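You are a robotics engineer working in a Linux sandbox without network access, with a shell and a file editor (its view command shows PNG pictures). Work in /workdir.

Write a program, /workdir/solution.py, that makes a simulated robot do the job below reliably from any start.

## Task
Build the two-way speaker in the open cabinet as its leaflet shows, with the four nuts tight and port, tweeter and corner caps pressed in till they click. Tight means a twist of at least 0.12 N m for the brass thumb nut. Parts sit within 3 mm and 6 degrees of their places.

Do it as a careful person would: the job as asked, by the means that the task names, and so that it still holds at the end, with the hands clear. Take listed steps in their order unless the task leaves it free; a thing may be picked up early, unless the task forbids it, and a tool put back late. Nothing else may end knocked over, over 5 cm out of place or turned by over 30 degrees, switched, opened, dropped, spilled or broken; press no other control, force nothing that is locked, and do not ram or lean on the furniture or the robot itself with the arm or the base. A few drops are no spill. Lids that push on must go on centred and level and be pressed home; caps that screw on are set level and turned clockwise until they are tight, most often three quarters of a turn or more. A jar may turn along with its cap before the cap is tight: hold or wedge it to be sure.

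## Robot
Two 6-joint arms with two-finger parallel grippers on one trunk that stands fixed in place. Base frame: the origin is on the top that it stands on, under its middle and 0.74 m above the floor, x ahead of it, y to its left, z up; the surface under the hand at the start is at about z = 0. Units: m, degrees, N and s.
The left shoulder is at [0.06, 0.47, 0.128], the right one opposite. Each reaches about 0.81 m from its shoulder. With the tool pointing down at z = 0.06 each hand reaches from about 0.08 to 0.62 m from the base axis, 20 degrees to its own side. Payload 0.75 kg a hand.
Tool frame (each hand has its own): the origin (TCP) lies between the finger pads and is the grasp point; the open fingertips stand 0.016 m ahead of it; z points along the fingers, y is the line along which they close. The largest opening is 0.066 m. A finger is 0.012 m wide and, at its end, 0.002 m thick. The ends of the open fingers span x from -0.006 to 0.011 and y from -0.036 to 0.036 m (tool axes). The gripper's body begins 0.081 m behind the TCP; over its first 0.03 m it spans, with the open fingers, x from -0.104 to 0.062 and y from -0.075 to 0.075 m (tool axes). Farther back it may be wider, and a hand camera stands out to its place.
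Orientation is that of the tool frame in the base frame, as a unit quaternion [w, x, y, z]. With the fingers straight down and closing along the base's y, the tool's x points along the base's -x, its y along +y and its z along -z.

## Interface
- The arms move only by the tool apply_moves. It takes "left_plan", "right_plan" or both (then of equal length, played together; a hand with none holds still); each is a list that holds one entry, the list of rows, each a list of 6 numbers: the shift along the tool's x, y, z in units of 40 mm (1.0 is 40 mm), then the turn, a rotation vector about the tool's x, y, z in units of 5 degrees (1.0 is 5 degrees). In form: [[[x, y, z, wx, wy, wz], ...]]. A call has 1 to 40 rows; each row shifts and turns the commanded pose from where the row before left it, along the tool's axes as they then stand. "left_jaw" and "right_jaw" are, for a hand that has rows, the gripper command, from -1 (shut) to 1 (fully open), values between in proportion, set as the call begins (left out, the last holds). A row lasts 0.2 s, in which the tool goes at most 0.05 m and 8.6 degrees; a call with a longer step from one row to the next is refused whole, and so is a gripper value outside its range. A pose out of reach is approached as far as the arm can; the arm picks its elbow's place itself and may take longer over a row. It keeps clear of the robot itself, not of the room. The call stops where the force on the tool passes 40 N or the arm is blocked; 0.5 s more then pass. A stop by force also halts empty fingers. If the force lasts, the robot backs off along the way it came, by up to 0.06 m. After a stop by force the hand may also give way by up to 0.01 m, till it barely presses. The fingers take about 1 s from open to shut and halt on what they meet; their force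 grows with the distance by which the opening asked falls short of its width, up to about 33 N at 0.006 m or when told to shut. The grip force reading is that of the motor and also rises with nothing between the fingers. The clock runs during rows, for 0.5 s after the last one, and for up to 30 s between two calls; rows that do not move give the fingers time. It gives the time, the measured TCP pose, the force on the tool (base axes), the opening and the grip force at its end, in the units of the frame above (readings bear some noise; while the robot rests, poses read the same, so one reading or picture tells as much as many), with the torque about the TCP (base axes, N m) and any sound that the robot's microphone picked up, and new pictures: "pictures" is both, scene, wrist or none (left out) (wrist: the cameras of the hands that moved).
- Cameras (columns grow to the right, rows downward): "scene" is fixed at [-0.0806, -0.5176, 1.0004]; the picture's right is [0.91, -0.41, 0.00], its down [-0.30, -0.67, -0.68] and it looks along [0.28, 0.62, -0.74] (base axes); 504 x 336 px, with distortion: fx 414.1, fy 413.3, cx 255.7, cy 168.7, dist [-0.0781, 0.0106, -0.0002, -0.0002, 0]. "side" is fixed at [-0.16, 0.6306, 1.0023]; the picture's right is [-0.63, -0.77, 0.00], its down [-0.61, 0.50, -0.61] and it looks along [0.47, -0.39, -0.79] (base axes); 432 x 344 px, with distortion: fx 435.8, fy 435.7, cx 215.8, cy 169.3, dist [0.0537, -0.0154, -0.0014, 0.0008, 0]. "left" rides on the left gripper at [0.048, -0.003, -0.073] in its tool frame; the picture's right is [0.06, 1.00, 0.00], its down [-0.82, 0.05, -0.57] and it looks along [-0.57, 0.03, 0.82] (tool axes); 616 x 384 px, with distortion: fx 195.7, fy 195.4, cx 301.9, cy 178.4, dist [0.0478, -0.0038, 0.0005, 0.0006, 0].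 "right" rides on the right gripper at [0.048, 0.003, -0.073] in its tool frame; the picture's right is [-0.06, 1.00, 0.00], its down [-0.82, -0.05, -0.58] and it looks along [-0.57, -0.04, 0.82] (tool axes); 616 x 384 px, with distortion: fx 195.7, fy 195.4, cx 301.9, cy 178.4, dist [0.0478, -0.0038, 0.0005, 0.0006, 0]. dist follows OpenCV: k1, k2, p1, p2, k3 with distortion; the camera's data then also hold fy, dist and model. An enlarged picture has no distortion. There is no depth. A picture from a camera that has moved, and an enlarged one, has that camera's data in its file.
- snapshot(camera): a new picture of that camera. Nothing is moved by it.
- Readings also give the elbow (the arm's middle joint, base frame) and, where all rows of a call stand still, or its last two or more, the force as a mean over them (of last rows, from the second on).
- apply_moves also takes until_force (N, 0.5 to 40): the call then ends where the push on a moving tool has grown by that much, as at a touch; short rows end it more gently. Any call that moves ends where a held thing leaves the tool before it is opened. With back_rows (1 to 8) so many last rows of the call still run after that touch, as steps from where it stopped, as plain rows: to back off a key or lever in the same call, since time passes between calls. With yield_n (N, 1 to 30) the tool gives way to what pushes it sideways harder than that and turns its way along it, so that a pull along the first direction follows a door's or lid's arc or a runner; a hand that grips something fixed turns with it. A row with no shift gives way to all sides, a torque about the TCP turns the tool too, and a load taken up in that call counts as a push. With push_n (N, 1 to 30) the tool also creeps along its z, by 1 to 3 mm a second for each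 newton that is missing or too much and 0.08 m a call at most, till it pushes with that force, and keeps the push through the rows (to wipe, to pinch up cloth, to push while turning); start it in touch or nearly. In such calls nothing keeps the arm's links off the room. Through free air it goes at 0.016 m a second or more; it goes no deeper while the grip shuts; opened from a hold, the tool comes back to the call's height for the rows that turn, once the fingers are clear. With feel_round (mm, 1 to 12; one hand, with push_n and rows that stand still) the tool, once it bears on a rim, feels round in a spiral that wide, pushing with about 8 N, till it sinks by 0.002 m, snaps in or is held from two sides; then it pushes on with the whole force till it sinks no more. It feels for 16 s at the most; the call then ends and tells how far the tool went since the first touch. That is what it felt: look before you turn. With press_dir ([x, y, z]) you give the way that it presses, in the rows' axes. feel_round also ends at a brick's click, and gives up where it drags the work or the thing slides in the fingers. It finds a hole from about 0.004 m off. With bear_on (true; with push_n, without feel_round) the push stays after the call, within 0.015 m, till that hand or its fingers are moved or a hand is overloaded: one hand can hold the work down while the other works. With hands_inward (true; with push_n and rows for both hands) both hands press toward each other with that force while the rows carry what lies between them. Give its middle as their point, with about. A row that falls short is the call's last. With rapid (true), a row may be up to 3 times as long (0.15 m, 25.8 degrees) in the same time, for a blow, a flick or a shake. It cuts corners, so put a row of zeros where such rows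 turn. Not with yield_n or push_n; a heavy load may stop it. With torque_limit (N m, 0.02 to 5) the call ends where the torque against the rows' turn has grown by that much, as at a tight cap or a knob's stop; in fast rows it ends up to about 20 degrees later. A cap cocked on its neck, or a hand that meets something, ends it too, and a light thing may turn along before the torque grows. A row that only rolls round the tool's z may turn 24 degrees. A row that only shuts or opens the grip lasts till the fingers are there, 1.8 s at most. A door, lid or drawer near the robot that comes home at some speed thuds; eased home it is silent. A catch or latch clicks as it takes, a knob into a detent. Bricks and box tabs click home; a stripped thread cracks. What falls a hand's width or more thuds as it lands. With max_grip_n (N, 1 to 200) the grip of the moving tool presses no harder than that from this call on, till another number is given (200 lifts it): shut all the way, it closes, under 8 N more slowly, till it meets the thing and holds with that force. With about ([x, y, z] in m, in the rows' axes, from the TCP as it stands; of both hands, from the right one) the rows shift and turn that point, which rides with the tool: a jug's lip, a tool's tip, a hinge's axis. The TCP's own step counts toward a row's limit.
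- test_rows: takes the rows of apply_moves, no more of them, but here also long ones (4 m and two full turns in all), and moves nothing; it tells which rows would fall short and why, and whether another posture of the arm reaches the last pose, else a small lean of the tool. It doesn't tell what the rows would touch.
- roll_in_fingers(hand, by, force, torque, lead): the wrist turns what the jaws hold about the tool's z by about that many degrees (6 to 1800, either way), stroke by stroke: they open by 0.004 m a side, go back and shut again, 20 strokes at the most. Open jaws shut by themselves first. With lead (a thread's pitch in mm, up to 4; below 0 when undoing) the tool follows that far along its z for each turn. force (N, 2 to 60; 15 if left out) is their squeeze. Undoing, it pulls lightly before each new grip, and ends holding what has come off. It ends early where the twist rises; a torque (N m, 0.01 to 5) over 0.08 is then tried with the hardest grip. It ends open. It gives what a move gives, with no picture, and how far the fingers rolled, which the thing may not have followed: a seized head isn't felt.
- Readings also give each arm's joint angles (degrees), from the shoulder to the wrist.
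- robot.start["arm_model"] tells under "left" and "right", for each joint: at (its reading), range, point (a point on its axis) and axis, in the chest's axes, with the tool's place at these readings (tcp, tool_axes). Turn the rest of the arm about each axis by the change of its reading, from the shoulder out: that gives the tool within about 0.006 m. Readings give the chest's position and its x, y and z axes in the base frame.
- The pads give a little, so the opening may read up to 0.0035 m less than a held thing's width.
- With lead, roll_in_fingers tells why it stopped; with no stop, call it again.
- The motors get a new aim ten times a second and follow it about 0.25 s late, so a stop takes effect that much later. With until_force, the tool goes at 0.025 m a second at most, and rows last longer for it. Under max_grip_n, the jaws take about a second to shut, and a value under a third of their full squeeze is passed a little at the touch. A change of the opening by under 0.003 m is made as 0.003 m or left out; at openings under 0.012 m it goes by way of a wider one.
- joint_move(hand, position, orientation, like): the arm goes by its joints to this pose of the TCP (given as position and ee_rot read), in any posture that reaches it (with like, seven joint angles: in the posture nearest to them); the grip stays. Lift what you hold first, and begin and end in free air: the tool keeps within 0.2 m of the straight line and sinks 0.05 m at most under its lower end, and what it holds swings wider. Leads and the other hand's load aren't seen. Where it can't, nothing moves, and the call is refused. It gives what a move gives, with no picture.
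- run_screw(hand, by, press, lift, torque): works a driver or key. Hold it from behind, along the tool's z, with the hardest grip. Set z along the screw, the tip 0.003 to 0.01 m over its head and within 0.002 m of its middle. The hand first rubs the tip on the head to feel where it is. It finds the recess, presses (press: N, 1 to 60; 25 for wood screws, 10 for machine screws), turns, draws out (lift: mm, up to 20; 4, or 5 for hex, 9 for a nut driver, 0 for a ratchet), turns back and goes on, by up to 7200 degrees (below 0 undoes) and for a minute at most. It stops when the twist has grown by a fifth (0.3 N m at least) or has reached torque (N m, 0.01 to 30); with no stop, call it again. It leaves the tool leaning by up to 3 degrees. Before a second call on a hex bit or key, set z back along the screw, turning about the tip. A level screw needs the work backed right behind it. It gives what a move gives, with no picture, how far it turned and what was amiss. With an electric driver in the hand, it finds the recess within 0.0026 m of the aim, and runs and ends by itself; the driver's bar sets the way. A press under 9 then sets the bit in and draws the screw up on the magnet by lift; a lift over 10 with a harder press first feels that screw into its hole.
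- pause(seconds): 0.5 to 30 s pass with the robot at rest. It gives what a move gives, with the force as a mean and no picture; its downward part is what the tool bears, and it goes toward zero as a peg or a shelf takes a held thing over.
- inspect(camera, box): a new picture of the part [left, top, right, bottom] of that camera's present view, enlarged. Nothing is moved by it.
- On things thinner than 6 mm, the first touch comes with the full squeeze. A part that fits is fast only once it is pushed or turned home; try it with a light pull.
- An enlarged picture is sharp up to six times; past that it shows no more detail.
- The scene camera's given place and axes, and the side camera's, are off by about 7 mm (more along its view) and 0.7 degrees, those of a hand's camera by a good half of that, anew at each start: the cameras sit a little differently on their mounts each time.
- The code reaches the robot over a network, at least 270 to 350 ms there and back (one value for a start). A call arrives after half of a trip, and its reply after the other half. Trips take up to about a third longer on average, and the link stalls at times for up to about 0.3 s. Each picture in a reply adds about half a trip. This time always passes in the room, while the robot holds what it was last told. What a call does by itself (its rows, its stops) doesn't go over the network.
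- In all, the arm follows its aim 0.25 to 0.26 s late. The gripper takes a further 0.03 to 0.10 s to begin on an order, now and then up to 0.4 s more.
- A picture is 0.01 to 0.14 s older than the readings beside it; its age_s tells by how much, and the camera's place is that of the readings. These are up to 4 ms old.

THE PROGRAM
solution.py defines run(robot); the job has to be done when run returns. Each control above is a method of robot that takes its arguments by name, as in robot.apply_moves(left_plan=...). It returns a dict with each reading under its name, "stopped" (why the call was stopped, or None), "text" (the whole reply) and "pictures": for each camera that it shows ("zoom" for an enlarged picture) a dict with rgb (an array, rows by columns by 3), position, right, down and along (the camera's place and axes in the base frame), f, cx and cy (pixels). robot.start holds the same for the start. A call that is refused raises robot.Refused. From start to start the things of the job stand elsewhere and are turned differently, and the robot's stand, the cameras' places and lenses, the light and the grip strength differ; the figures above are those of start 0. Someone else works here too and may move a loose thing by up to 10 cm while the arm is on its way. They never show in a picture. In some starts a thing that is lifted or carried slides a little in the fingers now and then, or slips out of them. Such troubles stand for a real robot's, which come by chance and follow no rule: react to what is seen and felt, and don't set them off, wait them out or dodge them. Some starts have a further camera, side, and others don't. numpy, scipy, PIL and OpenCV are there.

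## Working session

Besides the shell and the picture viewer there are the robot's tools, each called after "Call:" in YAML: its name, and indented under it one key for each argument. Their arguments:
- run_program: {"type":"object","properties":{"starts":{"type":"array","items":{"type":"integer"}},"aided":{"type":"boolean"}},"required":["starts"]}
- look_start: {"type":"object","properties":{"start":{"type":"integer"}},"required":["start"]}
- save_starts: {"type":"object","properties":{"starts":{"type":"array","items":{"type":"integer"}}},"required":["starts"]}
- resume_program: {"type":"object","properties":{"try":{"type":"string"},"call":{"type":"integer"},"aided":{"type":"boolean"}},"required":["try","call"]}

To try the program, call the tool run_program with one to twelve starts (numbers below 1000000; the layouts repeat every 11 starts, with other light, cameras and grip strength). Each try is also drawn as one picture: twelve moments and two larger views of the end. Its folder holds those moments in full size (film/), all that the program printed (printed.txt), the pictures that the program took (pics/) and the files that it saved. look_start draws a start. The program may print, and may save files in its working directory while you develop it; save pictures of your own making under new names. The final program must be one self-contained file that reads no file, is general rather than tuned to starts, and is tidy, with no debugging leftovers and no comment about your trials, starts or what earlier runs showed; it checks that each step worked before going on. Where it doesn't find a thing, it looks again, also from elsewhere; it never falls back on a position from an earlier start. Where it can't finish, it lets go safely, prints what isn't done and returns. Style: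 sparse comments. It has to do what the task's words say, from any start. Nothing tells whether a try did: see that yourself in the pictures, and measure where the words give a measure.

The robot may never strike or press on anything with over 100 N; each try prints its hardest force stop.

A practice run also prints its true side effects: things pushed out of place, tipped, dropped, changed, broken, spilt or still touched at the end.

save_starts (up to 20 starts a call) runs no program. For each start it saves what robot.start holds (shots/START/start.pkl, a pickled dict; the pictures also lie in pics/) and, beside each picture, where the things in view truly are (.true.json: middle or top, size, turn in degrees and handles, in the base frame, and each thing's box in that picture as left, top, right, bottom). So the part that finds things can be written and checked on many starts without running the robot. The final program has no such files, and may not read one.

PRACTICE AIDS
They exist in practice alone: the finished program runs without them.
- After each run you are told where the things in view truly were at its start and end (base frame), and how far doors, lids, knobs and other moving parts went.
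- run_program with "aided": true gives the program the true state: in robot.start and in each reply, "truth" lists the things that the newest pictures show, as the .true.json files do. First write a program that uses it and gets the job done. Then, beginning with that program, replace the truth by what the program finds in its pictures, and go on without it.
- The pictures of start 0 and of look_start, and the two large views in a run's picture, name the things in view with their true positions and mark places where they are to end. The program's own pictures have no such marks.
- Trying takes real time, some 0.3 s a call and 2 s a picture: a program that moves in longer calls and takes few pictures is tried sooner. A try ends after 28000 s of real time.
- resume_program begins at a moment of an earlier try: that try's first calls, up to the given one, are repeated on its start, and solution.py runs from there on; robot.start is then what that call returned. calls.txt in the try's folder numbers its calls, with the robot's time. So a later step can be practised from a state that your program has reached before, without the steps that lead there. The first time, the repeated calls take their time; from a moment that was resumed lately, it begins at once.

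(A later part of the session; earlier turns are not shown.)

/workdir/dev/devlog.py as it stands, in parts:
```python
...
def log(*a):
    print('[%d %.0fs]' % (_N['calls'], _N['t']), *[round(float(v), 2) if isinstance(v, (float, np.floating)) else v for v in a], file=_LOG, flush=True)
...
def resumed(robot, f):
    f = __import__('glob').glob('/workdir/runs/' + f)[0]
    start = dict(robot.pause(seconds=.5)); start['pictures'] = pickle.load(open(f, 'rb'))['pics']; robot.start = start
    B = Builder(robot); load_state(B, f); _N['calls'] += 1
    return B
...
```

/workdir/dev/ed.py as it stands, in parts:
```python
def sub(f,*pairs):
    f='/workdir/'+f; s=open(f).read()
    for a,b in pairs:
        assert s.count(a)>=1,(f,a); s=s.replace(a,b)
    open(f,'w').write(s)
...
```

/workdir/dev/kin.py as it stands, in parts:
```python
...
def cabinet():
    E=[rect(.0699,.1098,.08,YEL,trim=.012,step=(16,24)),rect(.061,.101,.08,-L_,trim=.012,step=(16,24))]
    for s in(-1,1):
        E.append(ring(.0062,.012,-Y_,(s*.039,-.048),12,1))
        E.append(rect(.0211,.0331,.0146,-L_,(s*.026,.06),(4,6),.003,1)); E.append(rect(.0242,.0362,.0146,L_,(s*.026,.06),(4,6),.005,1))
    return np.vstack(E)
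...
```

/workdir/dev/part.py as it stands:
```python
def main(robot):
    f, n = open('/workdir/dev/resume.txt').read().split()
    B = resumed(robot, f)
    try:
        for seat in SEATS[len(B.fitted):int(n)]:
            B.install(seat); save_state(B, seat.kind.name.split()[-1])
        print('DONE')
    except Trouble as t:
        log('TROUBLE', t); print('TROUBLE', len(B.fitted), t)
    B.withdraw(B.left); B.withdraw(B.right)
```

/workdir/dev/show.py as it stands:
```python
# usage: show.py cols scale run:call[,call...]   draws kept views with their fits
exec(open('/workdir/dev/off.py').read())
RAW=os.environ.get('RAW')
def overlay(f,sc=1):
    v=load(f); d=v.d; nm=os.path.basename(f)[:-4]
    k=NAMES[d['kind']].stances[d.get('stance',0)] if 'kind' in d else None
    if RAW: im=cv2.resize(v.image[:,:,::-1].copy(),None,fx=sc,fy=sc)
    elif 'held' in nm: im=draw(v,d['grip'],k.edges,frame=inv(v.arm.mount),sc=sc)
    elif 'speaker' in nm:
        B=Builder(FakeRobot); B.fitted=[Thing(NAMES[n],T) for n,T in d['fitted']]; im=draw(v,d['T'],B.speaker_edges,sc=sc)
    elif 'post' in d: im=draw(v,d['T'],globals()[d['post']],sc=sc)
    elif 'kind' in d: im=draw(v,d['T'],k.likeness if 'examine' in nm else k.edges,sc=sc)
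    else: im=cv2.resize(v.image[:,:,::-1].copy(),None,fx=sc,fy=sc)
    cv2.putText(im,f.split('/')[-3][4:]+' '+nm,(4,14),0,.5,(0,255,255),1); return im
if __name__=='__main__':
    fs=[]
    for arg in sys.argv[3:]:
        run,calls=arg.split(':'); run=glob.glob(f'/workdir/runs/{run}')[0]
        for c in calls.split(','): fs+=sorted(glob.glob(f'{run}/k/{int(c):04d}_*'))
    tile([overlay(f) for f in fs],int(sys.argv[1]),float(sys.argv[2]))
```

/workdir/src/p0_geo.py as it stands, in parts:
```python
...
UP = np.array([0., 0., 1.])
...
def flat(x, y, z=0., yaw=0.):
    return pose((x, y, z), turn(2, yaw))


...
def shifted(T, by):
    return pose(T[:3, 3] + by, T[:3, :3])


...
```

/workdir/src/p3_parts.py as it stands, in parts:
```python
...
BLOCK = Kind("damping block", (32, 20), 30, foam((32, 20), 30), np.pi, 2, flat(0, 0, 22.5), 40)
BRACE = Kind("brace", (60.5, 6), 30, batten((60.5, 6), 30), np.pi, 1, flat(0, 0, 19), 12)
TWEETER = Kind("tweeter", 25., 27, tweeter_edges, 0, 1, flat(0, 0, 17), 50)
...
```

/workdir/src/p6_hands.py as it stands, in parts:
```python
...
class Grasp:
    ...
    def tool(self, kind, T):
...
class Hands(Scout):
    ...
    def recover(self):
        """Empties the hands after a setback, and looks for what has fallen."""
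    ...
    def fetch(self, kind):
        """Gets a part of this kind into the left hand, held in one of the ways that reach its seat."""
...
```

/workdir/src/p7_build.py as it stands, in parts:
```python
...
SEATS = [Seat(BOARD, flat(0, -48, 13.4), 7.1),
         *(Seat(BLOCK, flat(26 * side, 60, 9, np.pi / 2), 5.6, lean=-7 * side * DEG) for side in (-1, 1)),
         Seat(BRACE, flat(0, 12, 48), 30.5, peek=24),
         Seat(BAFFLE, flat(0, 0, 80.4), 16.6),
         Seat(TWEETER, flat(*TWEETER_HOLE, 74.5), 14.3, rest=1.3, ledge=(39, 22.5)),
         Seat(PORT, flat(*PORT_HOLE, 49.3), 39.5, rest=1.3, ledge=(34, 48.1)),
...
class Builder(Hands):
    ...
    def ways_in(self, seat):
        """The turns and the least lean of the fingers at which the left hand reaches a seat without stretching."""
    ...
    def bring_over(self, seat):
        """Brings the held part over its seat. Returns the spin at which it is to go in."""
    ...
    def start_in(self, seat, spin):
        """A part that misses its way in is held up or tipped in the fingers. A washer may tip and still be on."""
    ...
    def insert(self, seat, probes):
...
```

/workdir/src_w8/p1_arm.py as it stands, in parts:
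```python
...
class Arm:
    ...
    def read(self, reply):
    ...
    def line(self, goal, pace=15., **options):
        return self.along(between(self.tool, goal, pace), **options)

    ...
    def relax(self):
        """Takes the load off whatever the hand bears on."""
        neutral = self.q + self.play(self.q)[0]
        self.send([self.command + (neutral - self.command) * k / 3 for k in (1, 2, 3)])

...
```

View /tmp/m.png

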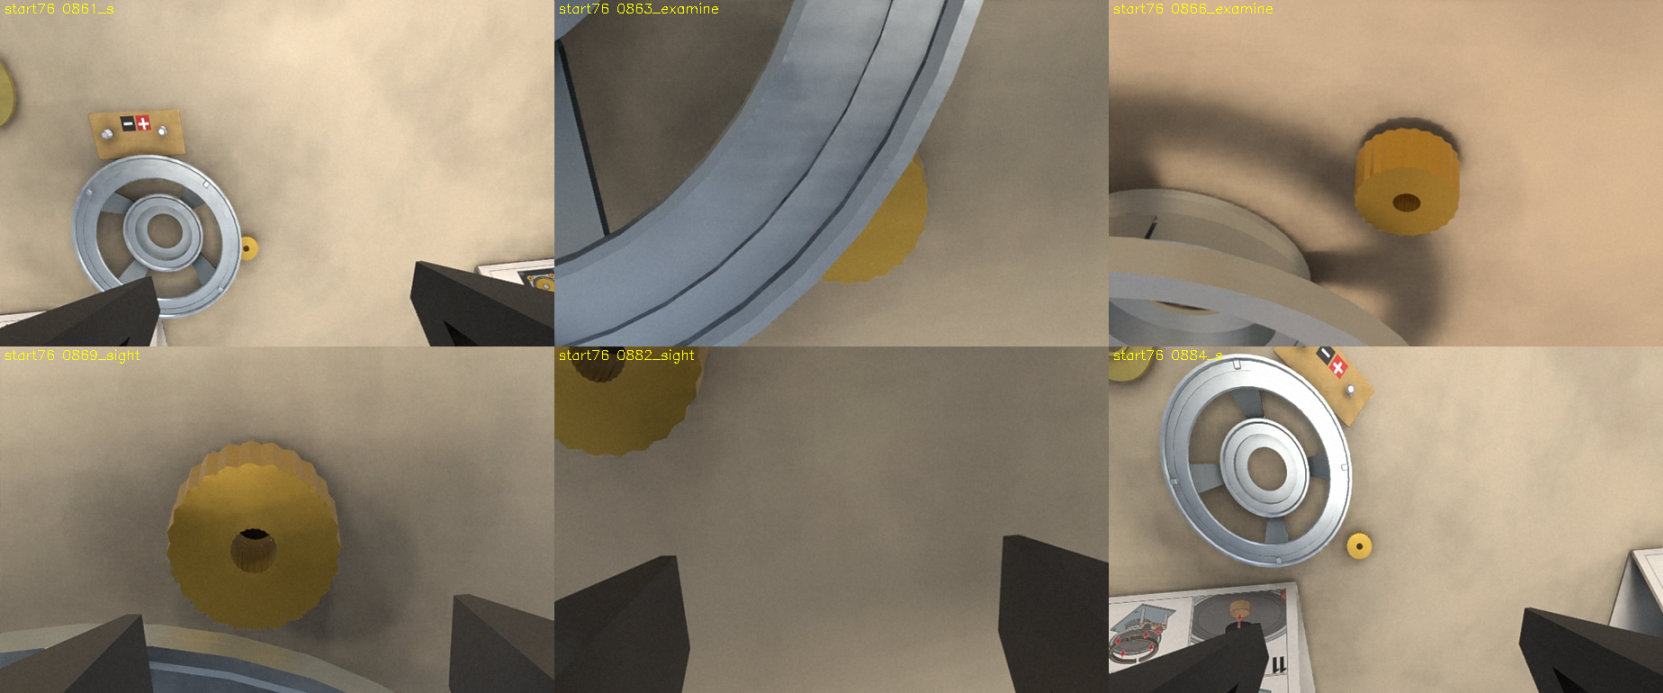

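```bash
cd /workdir/runs && sed -n 122,246p 033_start81/log.txt | cut -c1-190
```

```text
[216 440s] seat both 1.0 [0.2  0.96 0.01] 1.0 [0.22 0.81 0.14]
[216 440s] seat damping block 1.0 52 [0.2  0.96 0.01] [-0.   -0.    0.03]
[216 440s] === state block wall 309
[218 447s] sight brace 1.0 64 [-0.89  0.68 -0.51]
[222 454s]   settle [ 0.75 -0.81  0.66] [-0.11  0.05  0.08 -0.02  0.04 -0.08] [ -0.    17.27 105.76   0.31  56.72  -6.18]
[225 459s]   settle [-0.09  0.06  0.47] [ 0.01  0.06  0.01 -0.01 -0.08  0.03] [  0.12  17.28 105.7    0.32  56.6   -6.07]
[225 459s] take brace left spin 180.0 pitch 0.0 skew 0.0 cant 0.0 room 21.46 miss 0.11 high -0.47
[226 460s] shut 10.9 26.2
[229 463s] held brace 1.0 48 [0.7  0.02 0.71] [-0.07  0.83 -0.02]
[231 470s] held brace 0.68 34 [0.35 0.01 0.17] [-0.01  0.65  0.01]
[232 470s] speaker 1.0 1.0 66 [ 0.57 -0.26 -0.  ] [ 0.   -0.    0.07]
[235 474s] held brace 0.75 38 [0.29 0.02 0.25] [-0.08  0.63 -0.06]
[238 479s]   settle [-0.15 -0.01 -1.91] [-0.01 -0.09 -0.24 -0.01  0.3   0.2 ] [ 38.41  21.27  82.57   2.    74.33 -51.2 ]
[239 482s] lower 24.5 [1.89 0.06 1.52] [2.2, -3.8, 6.6] 10.9
[240 482s] held brace 0.67 33 [-2.34  0.33  3.85] [-0.24 12.65 -0.13]
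[240 482s] not in
[244 489s] held brace 0.73 36 [-0.24 -0.1  -0.68] [ 0.19 -0.66  0.06]
[244 489s] SETBACK the brace hangs askew in the fingers
[247 497s] held brace 0.76 37 [ 0.1   0.01 -0.17] [-0.04  0.   -0.19]
[249 500s] set down brace [459.51 466.48   2.59]
[253 505s] watch 5 0.92 0.94 183 [-0.47 -0.28  0.  ] [-0.   -0.   -0.08]
[255 510s] speaker 0.98 0.99 107 [-0.09 -0.16 -0.  ] [-0.    0.    0.07]
[257 514s] sight brace 1.0 63 [-3.18 -0.13 -0.41]
[261 522s]   settle [ 0.26 -0.24 -0.12] [-0.02 -0.15  0.2  -0.02 -0.21 -0.05] [  0.16  16.79 106.42   0.3   56.22  -5.88]
[261 522s] take brace left spin 0.0 pitch 0.0 skew 0.0 cant 0.0 room 20.11 miss 0.35 high 0.12
[262 523s] shut 10.9 25.4
[265 526s] held brace 1.0 48 [ 0.71 -0.    1.11] [-0.23  0.75 -0.13]
[267 532s] held brace 0.66 33 [0.23 0.02 0.33] [-0.09  0.86  0.01]
[268 532s] speaker 1.0 1.0 66 [ 0.4   0.33 -0.  ] [ 0.   -0.    0.04]
[271 537s] held brace 0.8 40 [ 0.15 -0.04 -0.02] [ 0.04  0.1  -0.01]
[274 542s]   settle [ 0.49 -0.15 -1.89] [ 0.01 -0.17 -0.11  0.03  0.3  -0.13] [ 38.56  21.16  82.68   1.72  74.4  -51.27]
[275 545s] lower 24.5 [2.28 0.88 2.59] [4.2, -6.4, 6.4] 10.9
[276 545s] held brace 0.7 35 [-1.63 -0.03  0.52] [-0.12  4.93 -0.03]
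[276 545s] not in
[280 552s] held brace 0.85 44 [ 0.04 -0.01 -0.38] [ 0.09 -0.51  0.17]
[281 552s] speaker 0.99 1.0 67 [-2.31  0.2  -0.01] [ 0.   -0.    0.43]
[284 556s] held brace 0.86 43 [0.21 0.03 0.22] [-0.03  0.56 -0.04]
[287 561s]   settle [-0.55 -0.18 -2.65] [-0.   -0.2  -0.21 -0.13  0.24  0.29] [ 36.28  18.68  86.7    5.91  69.81 -54.18]
[290 566s]   settle [-1.18  2.41 -1.72] [ 0.1  -0.24  0.08  0.14 -0.65 -0.03] [ 36.37  18.64  87.     6.18  68.92 -54.51]
[293 570s]   settle [-1.   -0.53  0.74] [ 0.04  0.03  0.09 -0.33 -0.25 -0.12] [ 36.31  18.92  87.     5.7   69.32 -54.59]
[294 572s] lower 24.5 [-0.37  1.15  5.68] [1.6, 2.2, 18.1] 10.9
[294 572s] not in
[298 578s] held brace 0.8 40 [-0.5   0.01 -0.48] [-0.03  4.03 -0.01]
[298 578s] SETBACK the brace hangs askew in the fingers
[301 586s] held brace 1.0 50 [-0.44 -0.09 -0.28] [ 0.13 -0.66 -0.01]
[303 589s] set down brace [457.93 466.99   0.55]
[307 593s] watch 5 0.92 0.94 183 [-0.53 -0.6   0.  ] [-0.   -0.   -0.04]
[309 598s] speaker 0.97 1.0 107 [-0.46  0.17 -0.  ] [-0.    0.    0.05]
[311 602s] sight brace 1.0 61 [-2.08  0.56 -0.12]
[315 610s]   settle [ 0.38 -0.35 -0.54] [-0.05 -0.24  0.25  0.01 -0.22 -0.21] [ -0.01  16.65 106.57   0.33  56.17  -6.35]
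[315 610s] take brace left spin 0.0 pitch 0.0 skew 0.0 cant 0.0 room 20.17 miss 0.52 high 0.54
[316 611s] shut 10.9 26.2
[319 614s] held brace 1.0 48 [0.52 0.05 1.11] [-0.14  0.88 -0.08]
[321 620s] held brace 0.86 43 [0.49 0.04 0.08] [-0.03  0.66  0.02]
[322 620s] speaker 1.0 1.0 66 [ 0.65  0.07 -0.01] [ 0.   -0.    0.05]
[325 625s] held brace 0.81 42 [ 0.19 -0.05  0.02] [ 0.08  0.2  -0.02]
[328 630s]   settle [-1.24 -1.31 -0.31] [-0.13 -0.21  0.26 -0.19 -0.34  0.  ] [ 38.19  20.95  83.19   1.7   73.89 -51.08]
[331 634s]   settle [0.32 1.31 0.71] [ 0.2   0.17 -0.13 -0.1  -0.01  0.4 ] [ 38.52  21.33  82.8    1.79  74.22 -50.68]
[334 639s]   settle [-0.04  1.    0.89] [ 0.06  0.02  0.14  0.06 -0.35  0.33] [ 38.39  21.18  83.06   1.95  73.88 -50.75]
[335 642s] lower 24.5 [ 1.42 -1.03  3.34] [1.5, -2.5, 4.0] 10.9
[335 642s] not in
[339 647s] held brace 0.79 41 [-0.19 -0.   -0.14] [-0.02  2.    0.01]
[340 647s] speaker 0.89 1.0 62 [-0.13 -0.12 -0.01] [ 0.   -0.    0.02]
[343 652s] held brace 0.73 38 [ 0.03 -0.01  0.02] [-0.02  0.06 -0.04]
[346 657s]   settle [-0.83 -0.45 -1.59] [-0.05 -0.18 -0.03 -0.12 -0.02  0.27] [ 37.21  20.    84.48   3.51  72.39 -52.33]
[349 661s]   settle [-0.59  0.14 -0.93] [ 0.07 -0.1  -0.03 -0.2  -0.08  0.13] [ 37.32  20.08  84.48   3.43  72.33 -52.47]
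[350 664s] lower 24.5 [1.37 0.22 4.36] [-0.1, -0.5, 13.5] 10.9
[350 664s] not in
[354 669s] held brace 0.74 37 [-0.08  0.02 -1.52] [ 0.05  6.11 -0.02]
[354 669s] SETBACK the brace hangs askew in the fingers
[357 678s] held brace 1.0 50 [-0.45 -0.08  0.42] [ 0.02  0.12 -0.15]
[359 682s] set down brace [456.51 467.32  -0.61]
[363 686s] watch 5 0.91 0.93 181 [-0.23 -0.22  0.  ] [-0.   -0.   -0.11]
[365 690s] speaker 0.98 1.0 108 [-0.26 -0.25 -0.  ] [-0.    0.    0.09]
[367 695s] sight brace 1.0 63 [-4.08  0.16 -0.26]
[371 702s]   settle [0.36 0.3  0.76] [-0.09  0.21 -0.15  0.29  0.25 -0.54] [ -0.08  16.6  107.02   0.62  56.31  -6.67]
[371 702s] take brace left spin 0.0 pitch 0.0 skew 0.0 cant 0.0 room 20.21 miss 0.47 high -0.76
[372 704s] shut 10.9 26.0
[375 706s] held brace 1.0 48 [ 0.15 -0.    1.05] [-0.11  0.95 -0.22]
[377 713s] held brace 0.69 34 [0.32 0.05 0.25] [-0.06  0.69 -0.05]
[378 713s] speaker 0.98 1.0 65 [ 0.32  0.63 -0.01] [ 0.   -0.    0.04]
[381 718s] held brace 0.78 39 [ 0.28 -0.01  0.16] [-0.01  0.54 -0.03]
[384 723s]   settle [-1.46 -0.46 -1.73] [-0.07 -0.03 -0.29 -0.18  0.18 -0.06] [ 38.16  21.01  83.13   1.83  74.22 -51.16]
[387 727s]   settle [ 0.41  0.24 -1.9 ] [-0.03 -0.15 -0.14  0.17  0.26 -0.05] [ 38.2   20.89  83.28   2.18  74.3  -51.15]
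[388 730s] lower 24.5 [2.55 0.08 2.84] [1.1, -1.5, 6.3] 10.9
[389 730s] held brace 0.79 38 [-0.61  0.52  4.85] [-0.35 13.59 -0.34]
[389 730s] not in
[393 736s] held brace 0.71 34 [0.12 0.01 0.3 ] [ 0.08  0.42 -0.28]
[393 736s] SETBACK the brace hangs askew in the fingers
[396 745s] held brace 0.94 44 [ 3.58 -0.34 -6.98] [  0.36 -11.79   0.64]
[398 749s] set down brace [453.12 466.64  -0.12]
[402 753s] watch 5 0.91 0.93 182 [-0.04 -0.49  0.  ] [-0.   -0.   -0.15]
[404 758s] speaker 0.95 1.0 105 [-0.27 -0.04 -0.  ] [-0.    0.    0.01]
[406 762s] sight brace 1.0 63 [-3.57  0.23 -0.14]
[410 769s]   settle [ 0.74 -1.22  0.22] [-0.12 -0.05  0.13 -0.13 -0.01  0.19] [ -0.01  15.91 108.01   0.2   55.79  -5.88]
[413 774s]   settle [-1.42  1.19 -0.7 ] [ 0.12 -0.11  0.01  0.11 -0.33  0.09] [  0.23  15.85 107.88   0.44  55.47  -5.99]
[416 778s]   settle [ 0.37 -0.42  0.06] [ 0.06 -0.08  0.14 -0.26 -0.1   0.37] [  0.17  15.88 108.01   0.07  55.7   -5.7 ]
[416 778s] take brace left spin 0.0 pitch 0.0 skew 0.0 cant 0.0 room 19.44 miss 0.56 high -0.06
[417 779s] shut 10.9 26.0
[420 782s] held brace 1.0 49 [ 0.7  -0.    1.55] [-0.18  0.55 -0.09]
[422 789s] held brace 0.8 40 [0.29 0.01 0.24] [-0.04  0.69  0.05]
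[423 789s] speaker 1.0 1.0 66 [ 0.62  0.46 -0.01] [ 0.   -0.    0.08]
[426 793s] held brace 0.86 43 [ 0.12 -0.01  0.  ] [0.01 0.12 0.07]
[429 798s]   settle [-0.49 -0.64 -1.93] [-0.1  -0.2  -0.06 -0.01  0.13 -0.25] [ 38.4   20.95  83.1    1.23  74.23 -50.79]
[432 802s]   settle [-0.19  1.08 -1.25] [ 0.01 -0.17  0.03  0.17 -0.2  -0.05] [ 38.51  20.98  83.19   1.41  73.9  -50.59]
[435 807s]   settle [-1.19 -0.69 -1.17] [-0.06 -0.14 -0.02 -0.19 -0.07 -0.1 ] [ 38.43  21.02  83.15   1.05  74.03 -50.64]
[436 810s] lower 24.5 [0.88 0.89 4.56] [0.2, -0.6, 10.2] 10.9
[436 810s] not in
[440 815s] held brace 0.71 34 [-0.88  1.88  0.31] [ 3.8   5.27 -0.37]
[441 815s] speaker 1.0 1.0 66 [-0.37 -0.06 -0.01] [ 0.   -0.    0.03]
[444 820s] held brace 0.81 39 [ 0.01 -0.    0.03] [ 0.41  0.02 -0.03]
[447 826s]   settle [-0.57  0.53 -1.61] [-0.05 -0.1  -0.14  0.12  0.03  0.42] [ 35.19  21.06  83.4    8.41  74.3  -54.68]
[448 828s] lower 24.5 [1.55 0.11 1.06] [1.5, -3.2, 6.7] 10.9
[449 828s] held brace 0.52 25 [-0.    0.24 -0.02] [-0.57  0.54  0.37]
[450 832s] lower 17.5 [1.67 0.18 1.27] [8.3, -8.3, 3.4] 10.9
[451 832s] held brace 0.6 29 [-0.03 -0.27 -0.03] [-0.22  1.38  0.11]
[452 834s] lower 12.5 [ 0.75 -0.09  0.23] [-6.9, 2.1, 1.5] 10.9
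[453 836s] lower 0.5 [-0.62 -0.67 -1.52] [-4.0, 0.6, 2.7] 10.9
[454 838s] lower -2.0 [-0.39 -0.28 -0.04] [-1.4, 0.0, 5.1] 10.9
[459 844s] speaker 0.87 0.98 74 [-0.15 -0.2   0.01] [-0.    0.   -0.01]
[460 844s] seat both 0.27 [-1.15  0.06 -0.  ] 0.32 [ 0.79 -0.7   2.79]
[460 844s] seat brace 0.27 17 [-1.15  0.06 -0.  ] [-0.    0.   -0.07]
[462 849s] speaker 0.95 0.99 80 [-0.2  -0.19 -0.  ] [-0.    0.   -0.06]
[463 849s] seat both 0.39 [-0.    3.01  0.  ] 0.48 [ 0.   -0.3   0.21]
[463 849s] seat brace 0.39 24 [-0.    3.01  0.  ] [ 0.   -0.   -0.01]
```

```bash
cd /workdir/runs && sed -n 96,156p 033_start77/log.txt | cut -c1-190
```

```text
[166 323s] speaker 0.99 1.0 67 [-0.13 -0.18 -0.01] [ 0.   -0.   -0.17]
[169 327s] held brace 0.73 36 [0.13 0.08 0.07] [-0.26 -0.86  0.09]
[172 333s]   settle [0.91 0.41 0.36] [ 0.21  0.    0.08 -0.14  0.05  0.13] [ 27.3    4.62 106.57  -0.2   66.92 -66.2 ]
[175 337s]   settle [-0.49  0.09 -1.42] [-0.03 -0.15 -0.1   0.02  0.05 -0.33] [ 27.05   4.47 106.4   -0.04  66.93 -66.66]
[176 340s] lower 24.5 [0.35 0.46 1.38] [0.0, -2.7, 3.5] 10.9
[177 340s] held brace 0.73 36 [0.12 0.02 0.06] [ 0.    0.02 -0.15]
[178 344s] lower 17.5 [0.46 0.48 1.92] [-0.2, -1.9, 3.5] 10.9
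[179 344s] held brace 0.71 35 [0.02 0.   0.01] [-0.05 -0.11 -0.02]
[180 346s] lower 12.5 [-0.01  0.76  2.  ] [0.1, -2.0, 3.8] 10.9
[181 348s] lower 0.5 [-0.57  0.59  3.59] [-0.8, -1.0, 7.9] 10.9
[182 350s] lower -2.0 [-0.56  0.71  5.8 ] [-2.0, -0.5, 20.1] 10.9
[182 350s] not in
[186 356s] held brace 0.78 38 [-0.   -0.01 -0.02] [ 0.39 -0.34 -0.11]
[187 356s] speaker 1.0 1.0 69 [-1.35  0.58 -0.01] [ 0.   -0.    0.22]
[190 361s] held brace 0.71 35 [-0.19  0.02 -0.08] [-0.41  0.21  0.1 ]
[193 367s]   settle [ 0.48 -0.29  0.74] [-0.26 -0.09  0.27  0.42 -0.24 -0.39] [ 26.68   4.54 106.73   0.22  66.7  -66.59]
[194 369s] lower 24.5 [-0.44  0.14  0.91] [0.2, -0.7, 4.0] 10.9
[195 369s] held brace 0.79 33 [ 7.02 -0.18  3.62] [ -5.23 -21.9   -0.67]
[195 369s] not in
[199 376s] held brace 0.74 31 [-7.88 -3.04  0.77] [-0.55 24.23  2.05]
[200 376s] speaker 0.98 1.0 61 [-0.32 -0.19 -0.01] [-0.   -0.    0.08]
[203 384s] held brace 0.85 39 [ 3.72  3.13 -1.51] [ 5.54 -4.79 -0.57]
[206 390s]   settle [-0.56  0.26 -2.17] [ 0.03 -0.12 -0.28 -0.06  0.29 -0.05] [ 27.84   4.74 105.88  -2.7   68.13 -64.16]
[209 394s]   settle [ 0.02  0.6  -0.12] [ 0.1  -0.09  0.09 -0.03 -0.16  0.13] [ 27.91   4.78 106.25  -2.67  67.68 -63.98]
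[210 397s] lower 24.5 [0.37 0.12 1.81] [1.5, -2.7, 5.8] 10.9
[211 397s] held brace 0.79 38 [-3.33  0.07  0.37] [-0.03  8.34  0.25]
[211 397s] not in
[215 404s] held brace 0.81 39 [0.36 0.   0.2 ] [ 0.45  0.16 -0.15]
[216 404s] speaker 0.99 1.0 70 [ 0.38  0.17 -0.01] [ 0.   -0.   -0.05]
[219 408s] held brace 0.77 37 [0.33 0.06 0.2 ] [-0.    0.11  0.14]
[222 413s]   settle [ 0.09 -0.23 -0.82] [-0.12 -0.19  0.09  0.16 -0.03 -0.25] [ 23.24   2.87 108.81   6.33  64.03 -72.37]
[223 416s] lower 24.5 [ 0.39 -0.21  1.46] [-0.2, -1.0, 6.4] 10.9
[224 416s] held brace 0.76 32 [-5.88  0.05  2.49] [-0.59 16.63  0.14]
[224 416s] not in
[226 420s] SETBACK the brace would not go in
[229 428s] held brace 0.73 32 [-0.06 -0.04 -0.06] [ 0.02 -0.14 -0.09]
[231 432s] set down brace [473.29 627.45   5.48]
[235 437s] watch 5 0.96 0.96 192 [-0.3  -0.05  0.  ] [-0.   -0.   -0.05]
[237 442s] speaker 0.98 1.0 92 [-0.23 -0.4  -0.  ] [ 0.    0.   -0.04]
[239 447s] sight brace 1.0 64 [-2.52  0.01  0.15]
[243 455s]   settle [-0.72 -1.34 -0.22] [-0.08  0.15 -0.3  -0.12  0.11  0.15] [-20.82  24.82  93.01   0.52  60.47 -22.48]
[246 459s]   settle [ 0.44  0.65 -0.24] [ 0.06 -0.17  0.23 -0.   -0.13  0.35] [-20.68  24.5   93.54   0.63  60.23 -22.28]
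[246 459s] take brace left spin 0.0 pitch 0.0 skew 0.0 cant 0.0 room 24.09 miss 0.78 high 0.24
[247 460s] shut 10.9 33.1
[250 463s] held brace 1.0 48 [ 0.47 -0.46  0.3 ] [-1.25  0.88  0.28]
[252 470s] held brace 0.83 40 [ 0.04 -0.01  0.01] [0.19 0.17 0.07]
[253 470s] speaker 1.0 1.0 68 [ 0.36  0.28 -0.  ] [ 0.   -0.    0.08]
[256 474s] held brace 0.79 38 [-0.07  0.01 -0.03] [-0.16 -0.11  0.04]
[259 480s]   settle [-1.22  0.92 -0.06] [ 0.23 -0.07  0.09 -0.31 -0.49  0.27] [ 26.45   3.76 107.57   0.52  64.92 -66.97]
[262 484s]   settle [-0.26 -0.07 -0.47] [-0.13 -0.1   0.03  0.17 -0.07  0.25] [ 26.09   3.74 107.51   1.    65.33 -66.99]
[263 487s] lower 24.5 [ 0.32 -0.84  1.18] [2.0, -0.3, 4.1] 10.9
[264 487s] held brace 0.75 36 [-0.   -0.12  0.01] [-0.3   0.01 -0.02]
[265 490s] lower 17.5 [ 0.56 -1.03  1.6 ] [0.7, -2.0, 3.7] 10.9
[266 490s] held brace 0.75 36 [-0.16  0.06 -0.08] [-0.01 -0.48  0.14]
[267 492s] lower 12.5 [ 0.18 -1.02  0.99] [1.3, -0.9, 2.4] 10.9
[268 494s] lower 0.5 [ 0.53 -1.64  1.58] [0.8, -2.0, 4.0] 10.9
[269 496s] lower -2.0 [ 0.65 -1.35  2.2 ] [-1.0, -1.2, 7.4] 10.9
[274 502s] speaker 0.98 1.0 83 [-0.23  0.18 -0.01] [ 0.   -0.    0.01]
[275 502s] seat both 0.74 [-0.    0.42  0.  ] 0.73 [-0.06  0.33  0.01]
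[275 502s] seat brace 0.74 45 [-0.    0.42  0.  ] [-0.01  0.    0.02]
[275 502s] === state brace wall 387
```

```bash
cd /workdir && python3 dev/show.py 3 .95 033_start81:232,235,240,276,389,449,451,460,463
```

```text
(no output)
```

View /tmp/m.png

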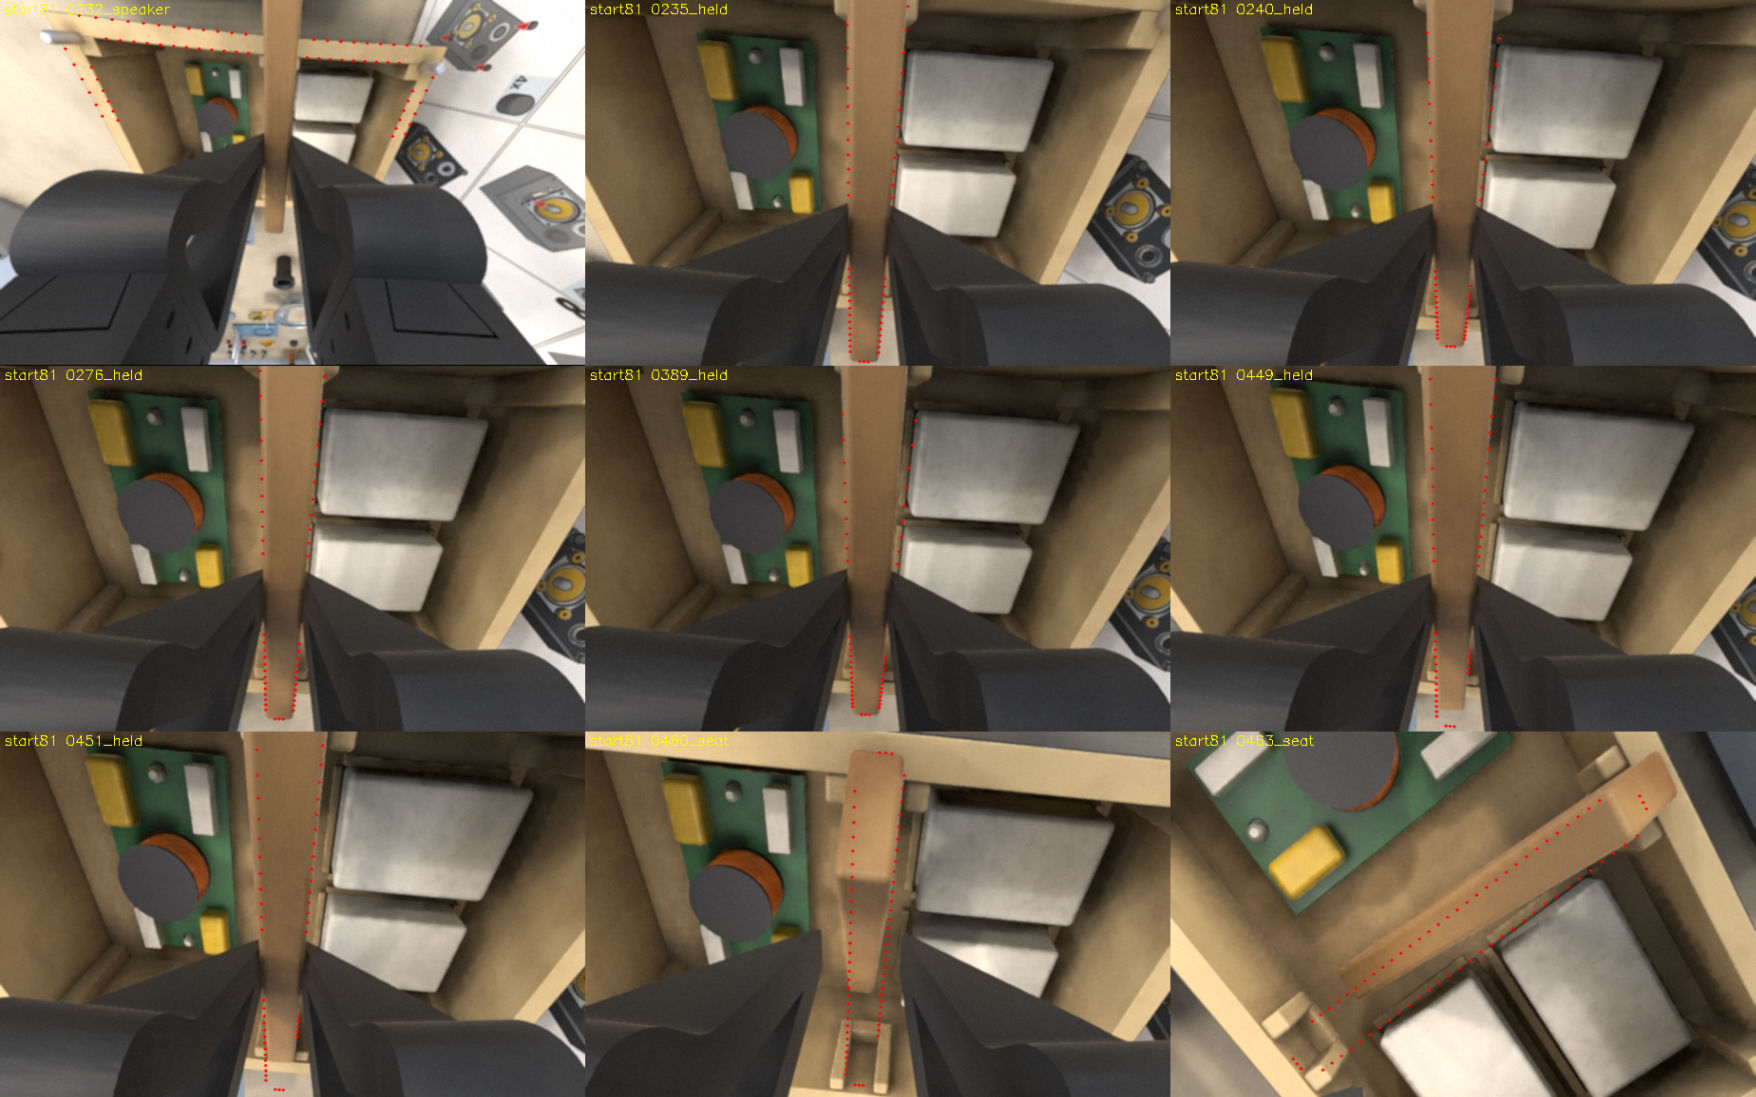

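```bash
cd /workdir && sed -n 247,252p runs/033_start81/log.txt | cut -c1-160; for k in crossover "damping block" brace baffle tweeter port woofer washer "thumb nut" "corner cap"; do echo -n "$k: "; grep -h "\] seat $k [0-9]" runs/03[03]_*/log.txt runs/028_*/log.txt | sed "s/.*seat $k //" | awk '{print $1}' | sort -n | head -14 | tr '\n' ' '; echo; done; python3 dev/show.py 3 .95 033_start77:179,186,190,195,199,203,211,224,275
```

```text
[465 854s] speaker 0.96 0.98 85 [-0.13 -0.06  0.  ] [-0.    0.   -0.08]
[466 854s] seat both 0.52 [ 0.   -2.05  0.  ] 0.53 [-0.   -1.99 -0.03]
[466 854s] seat brace 0.52 32 [ 0.   -2.05  0.  ] [ 0.    0.   -0.95]
[466 854s] === state brace wall 605
[467 854s] watch 3 0.88 0.9 175 [0.12 0.11 0.  ] [-0.   -0.    0.04]
[469 862s] sight baffle 0.86 89 [0.61 0.29 0.31]
crossover: 0.64 0.7 0.7 0.71 0.72 0.72 0.72 0.74 0.74 0.74 0.74 0.74 0.75 0.75 
damping block: 0.75 0.81 0.87 0.87 0.87 0.88 0.88 0.9 0.9 0.9 0.94 0.94 0.94 0.95 
brace: 0.27 0.39 0.51 0.52 0.69 0.74 0.77 0.79 0.8 0.8 0.81 0.83 0.84 0.84 
baffle: 0.68 0.71 0.73 0.74 0.75 0.75 0.75 0.75 0.76 0.77 0.77 0.77 0.78 0.79 
tweeter: 0.97 0.97 0.97 0.97 0.97 0.97 0.97 0.97 0.97 0.97 0.97 0.97 0.97 0.97 
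port: 0.61 0.65 0.67 0.67 0.7 0.71 0.72 0.73 0.74 0.75 0.75 0.75 0.76 0.76 
woofer: 0.87 0.88 0.9 0.91 0.91 0.91 0.92 0.92 0.92 0.92 0.92 0.92 0.92 0.93 
washer: 0.88 0.89 0.89 0.91 0.92 0.92 0.92 0.92 0.92 0.92 0.92 0.94 0.94 0.94 
thumb nut: 0.83 0.84 0.86 0.87 0.88 0.89 0.89 0.89 0.89 0.89 0.89 0.89 0.9 0.9 
corner cap: 0.82 0.84 0.84 0.87 0.87 0.87 0.87 0.89 0.89 0.89 0.89 0.89 0.92 0.92 
```

View /tmp/m.png

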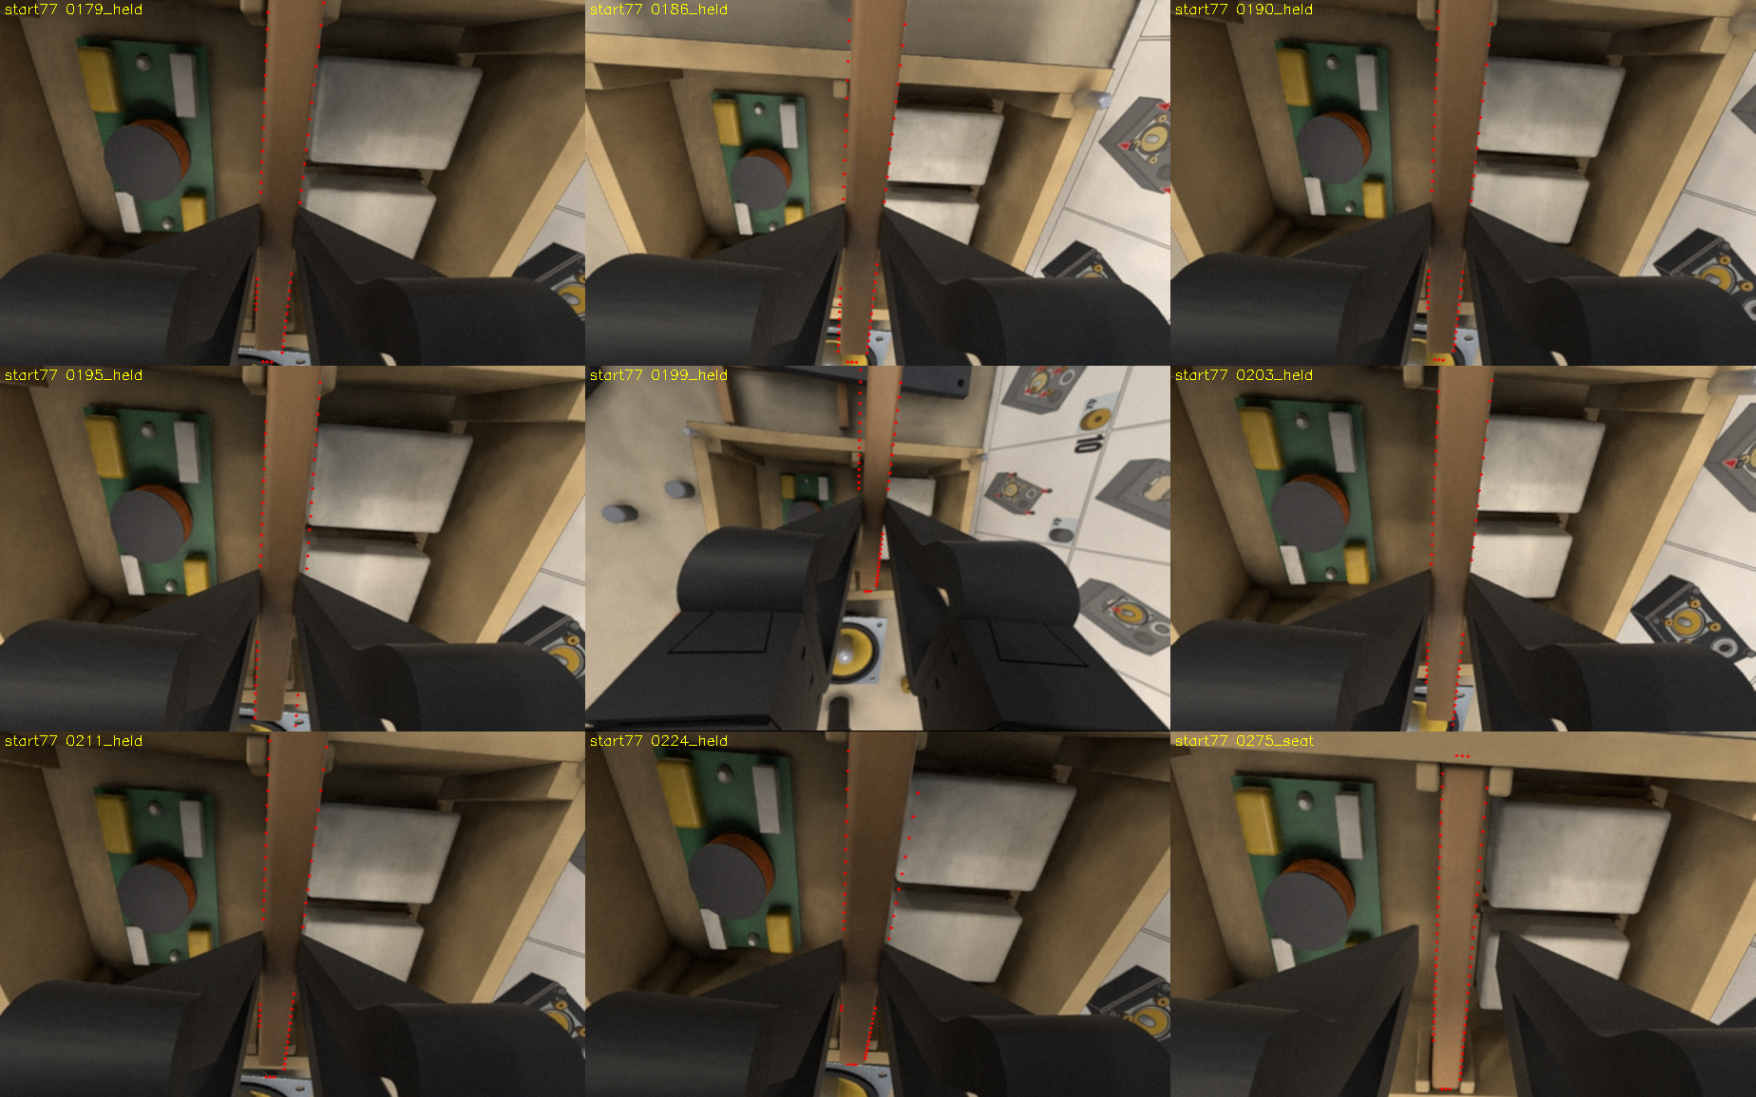

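```bash
cd /workdir && cat dev/part.py; cat dev/resume.txt; ls runs/033_start81/st | head; python3 - <<'EOF'
import sys; sys.path.insert(0,'/workdir/dev')
from ed import *
sub('src/p3_parts.py',("np.pi, 1, flat(0, 0, 19), 12)","np.pi, 1, flat(-16, 0, 5), 12)"))
sub('src/p7_build.py',("30.5, peek=24)","30.5, peek=10)"))
EOF
cat > dev/brace.py <<'EOF'
def main(robot):
    B = resumed(robot, open('/workdir/dev/resume.txt').read().split()[0])
    seat, arm = SEATS[3], B.left
    B.seat_ways = B.ways_in(seat)
    B.fetch(seat.kind)
    for dx in (0, 1, -1, 2, -2, 3, -3):
        try:
            spin = B.bring_over(seat)
        except Setback as s:
            log('SETBACK', s); B.recover(); B.fetch(seat.kind); spin = B.bring_over(seat)
        probe = arm.tool[:3, :3] @ np.array([dx, 0, 0.])
        B.cabinet.T = shifted(B.cabinet.T, probe)
        ok = B.start_in(seat, spin)
        B.cabinet.T = shifted(B.cabinet.T, -probe)
        log('######## dx', dx, ok)
        arm.relax()
        arm.line(shifted(arm.tool, UP * (seat.T[2, 3] + seat.entry + 8 - (arm.tool @ arm.grip)[2, 3])), 4)
EOF
echo "033_start81/st/0216_block.pkl 3" > dev/resume.txt; ./build.sh brace
```

```text
def main(robot):
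    f, n = open('/workdir/dev/resume.txt').read().split()
    B = resumed(robot, f)
    try:
        for seat in SEATS[len(B.fitted):int(n)]:
            B.install(seat); save_state(B, seat.kind.name.split()[-1])
        print('DONE')
    except Trouble as t:
        log('TROUBLE', t); print('TROUBLE', len(B.fitted), t)
    B.withdraw(B.left); B.withdraw(B.right)
030_start61/st/0278_brace.pkl 5
0093_survey.pkl
0130_crossover.pkl
0164_block.pkl
0216_block.pkl
0466_brace.pkl
0498_baffle.pkl
0542_tweeter.pkl
0614_port.pkl
0643_woofer.pkl
0669_washer.pkl
```

Call:
resume_program:
  try: "033_start81"
  call: 216

```text
start 81: the program ran to its end; ended at 616 s after 116 calls; force stops 0; side effects: bx brace is still touched; picture: runs/034_start81/film.png
truly, at the start (base frame, m): open speaker cabinet middle [0.36, 0.19, 0.049], turned -90.0 degrees; crossover board middle [0.161, 0.248, 0.013], turned -158.0 degrees; wooden brace middle [0.455, 0.469, 0.015], turned -8.0 degrees; damping block middle [0.181, 0.151, 0.015], turned 109.0 degrees; damping block middle [0.617, -0.112, 0.015], turned 161.0 degrees; speaker baffle middle [0.358, 0.349, 0.026], turned -89.0 degrees; square woofer middle [0.341, 0.039, 0.028], turned 177.0 degrees; orange washer middle [0.266, -0.169, 0.003], turned 6.0 degrees; orange washer middle [0.257, -0.104, 0.003], turned 25.0 degrees; orange washer middle [0.263, 0.054, 0.003], turned 153.0 degrees; orange washer middle [0.491, -0.075, 0.003], turned 130.0 degrees; port tube middle [0.435, -0.127, 0.024], turned 30.0 degrees; dome tweeter middle [0.186, 0.061, 0.014], turned 168.0 degrees; brass thumb nut middle [0.43, 0.054, 0.006], turned -122.0 degrees; grey corner cap middle [0.274, 0.515, 0.007], turned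 -4.0 degrees; brass thumb nut middle [0.149, -0.15, 0.006], turned 70.0 degrees
truly, at the end (base frame, m): open speaker cabinet middle [0.404, 0.183, 0.049], turned -91.0 degrees; crossover board middle [0.355, 0.185, 0.026], turned 89.0 degrees; wooden brace middle [0.417, 0.182, 0.101], turned -91.0 degrees; damping block middle [0.464, 0.209, 0.024], turned 89.0 degrees; damping block middle [0.463, 0.157, 0.024], turned -91.0 degrees; speaker baffle middle [0.358, 0.349, 0.026], turned -89.0 degrees; square woofer middle [0.341, 0.039, 0.028], turned 177.0 degrees; orange washer middle [0.266, -0.169, 0.003], turned 6.0 degrees; orange washer middle [0.257, -0.104, 0.003], turned 25.0 degrees; orange washer middle [0.263, 0.054, 0.003], turned 153.0 degrees; orange washer middle [0.491, -0.075, 0.003], turned 130.0 degrees; port tube middle [0.435, -0.127, 0.024], turned 30.0 degrees; dome tweeter middle [0.186, 0.061, 0.014], turned 168.0 degrees; brass thumb nut middle [0.43, 0.054, 0.006], turned -122.0 degrees; grey corner cap middle [0.274, 0.515, 0.007], turned -4.0 degrees; brass thumb nut middle [0.149, -0.15, 0.006], turned 70.0 degrees
```

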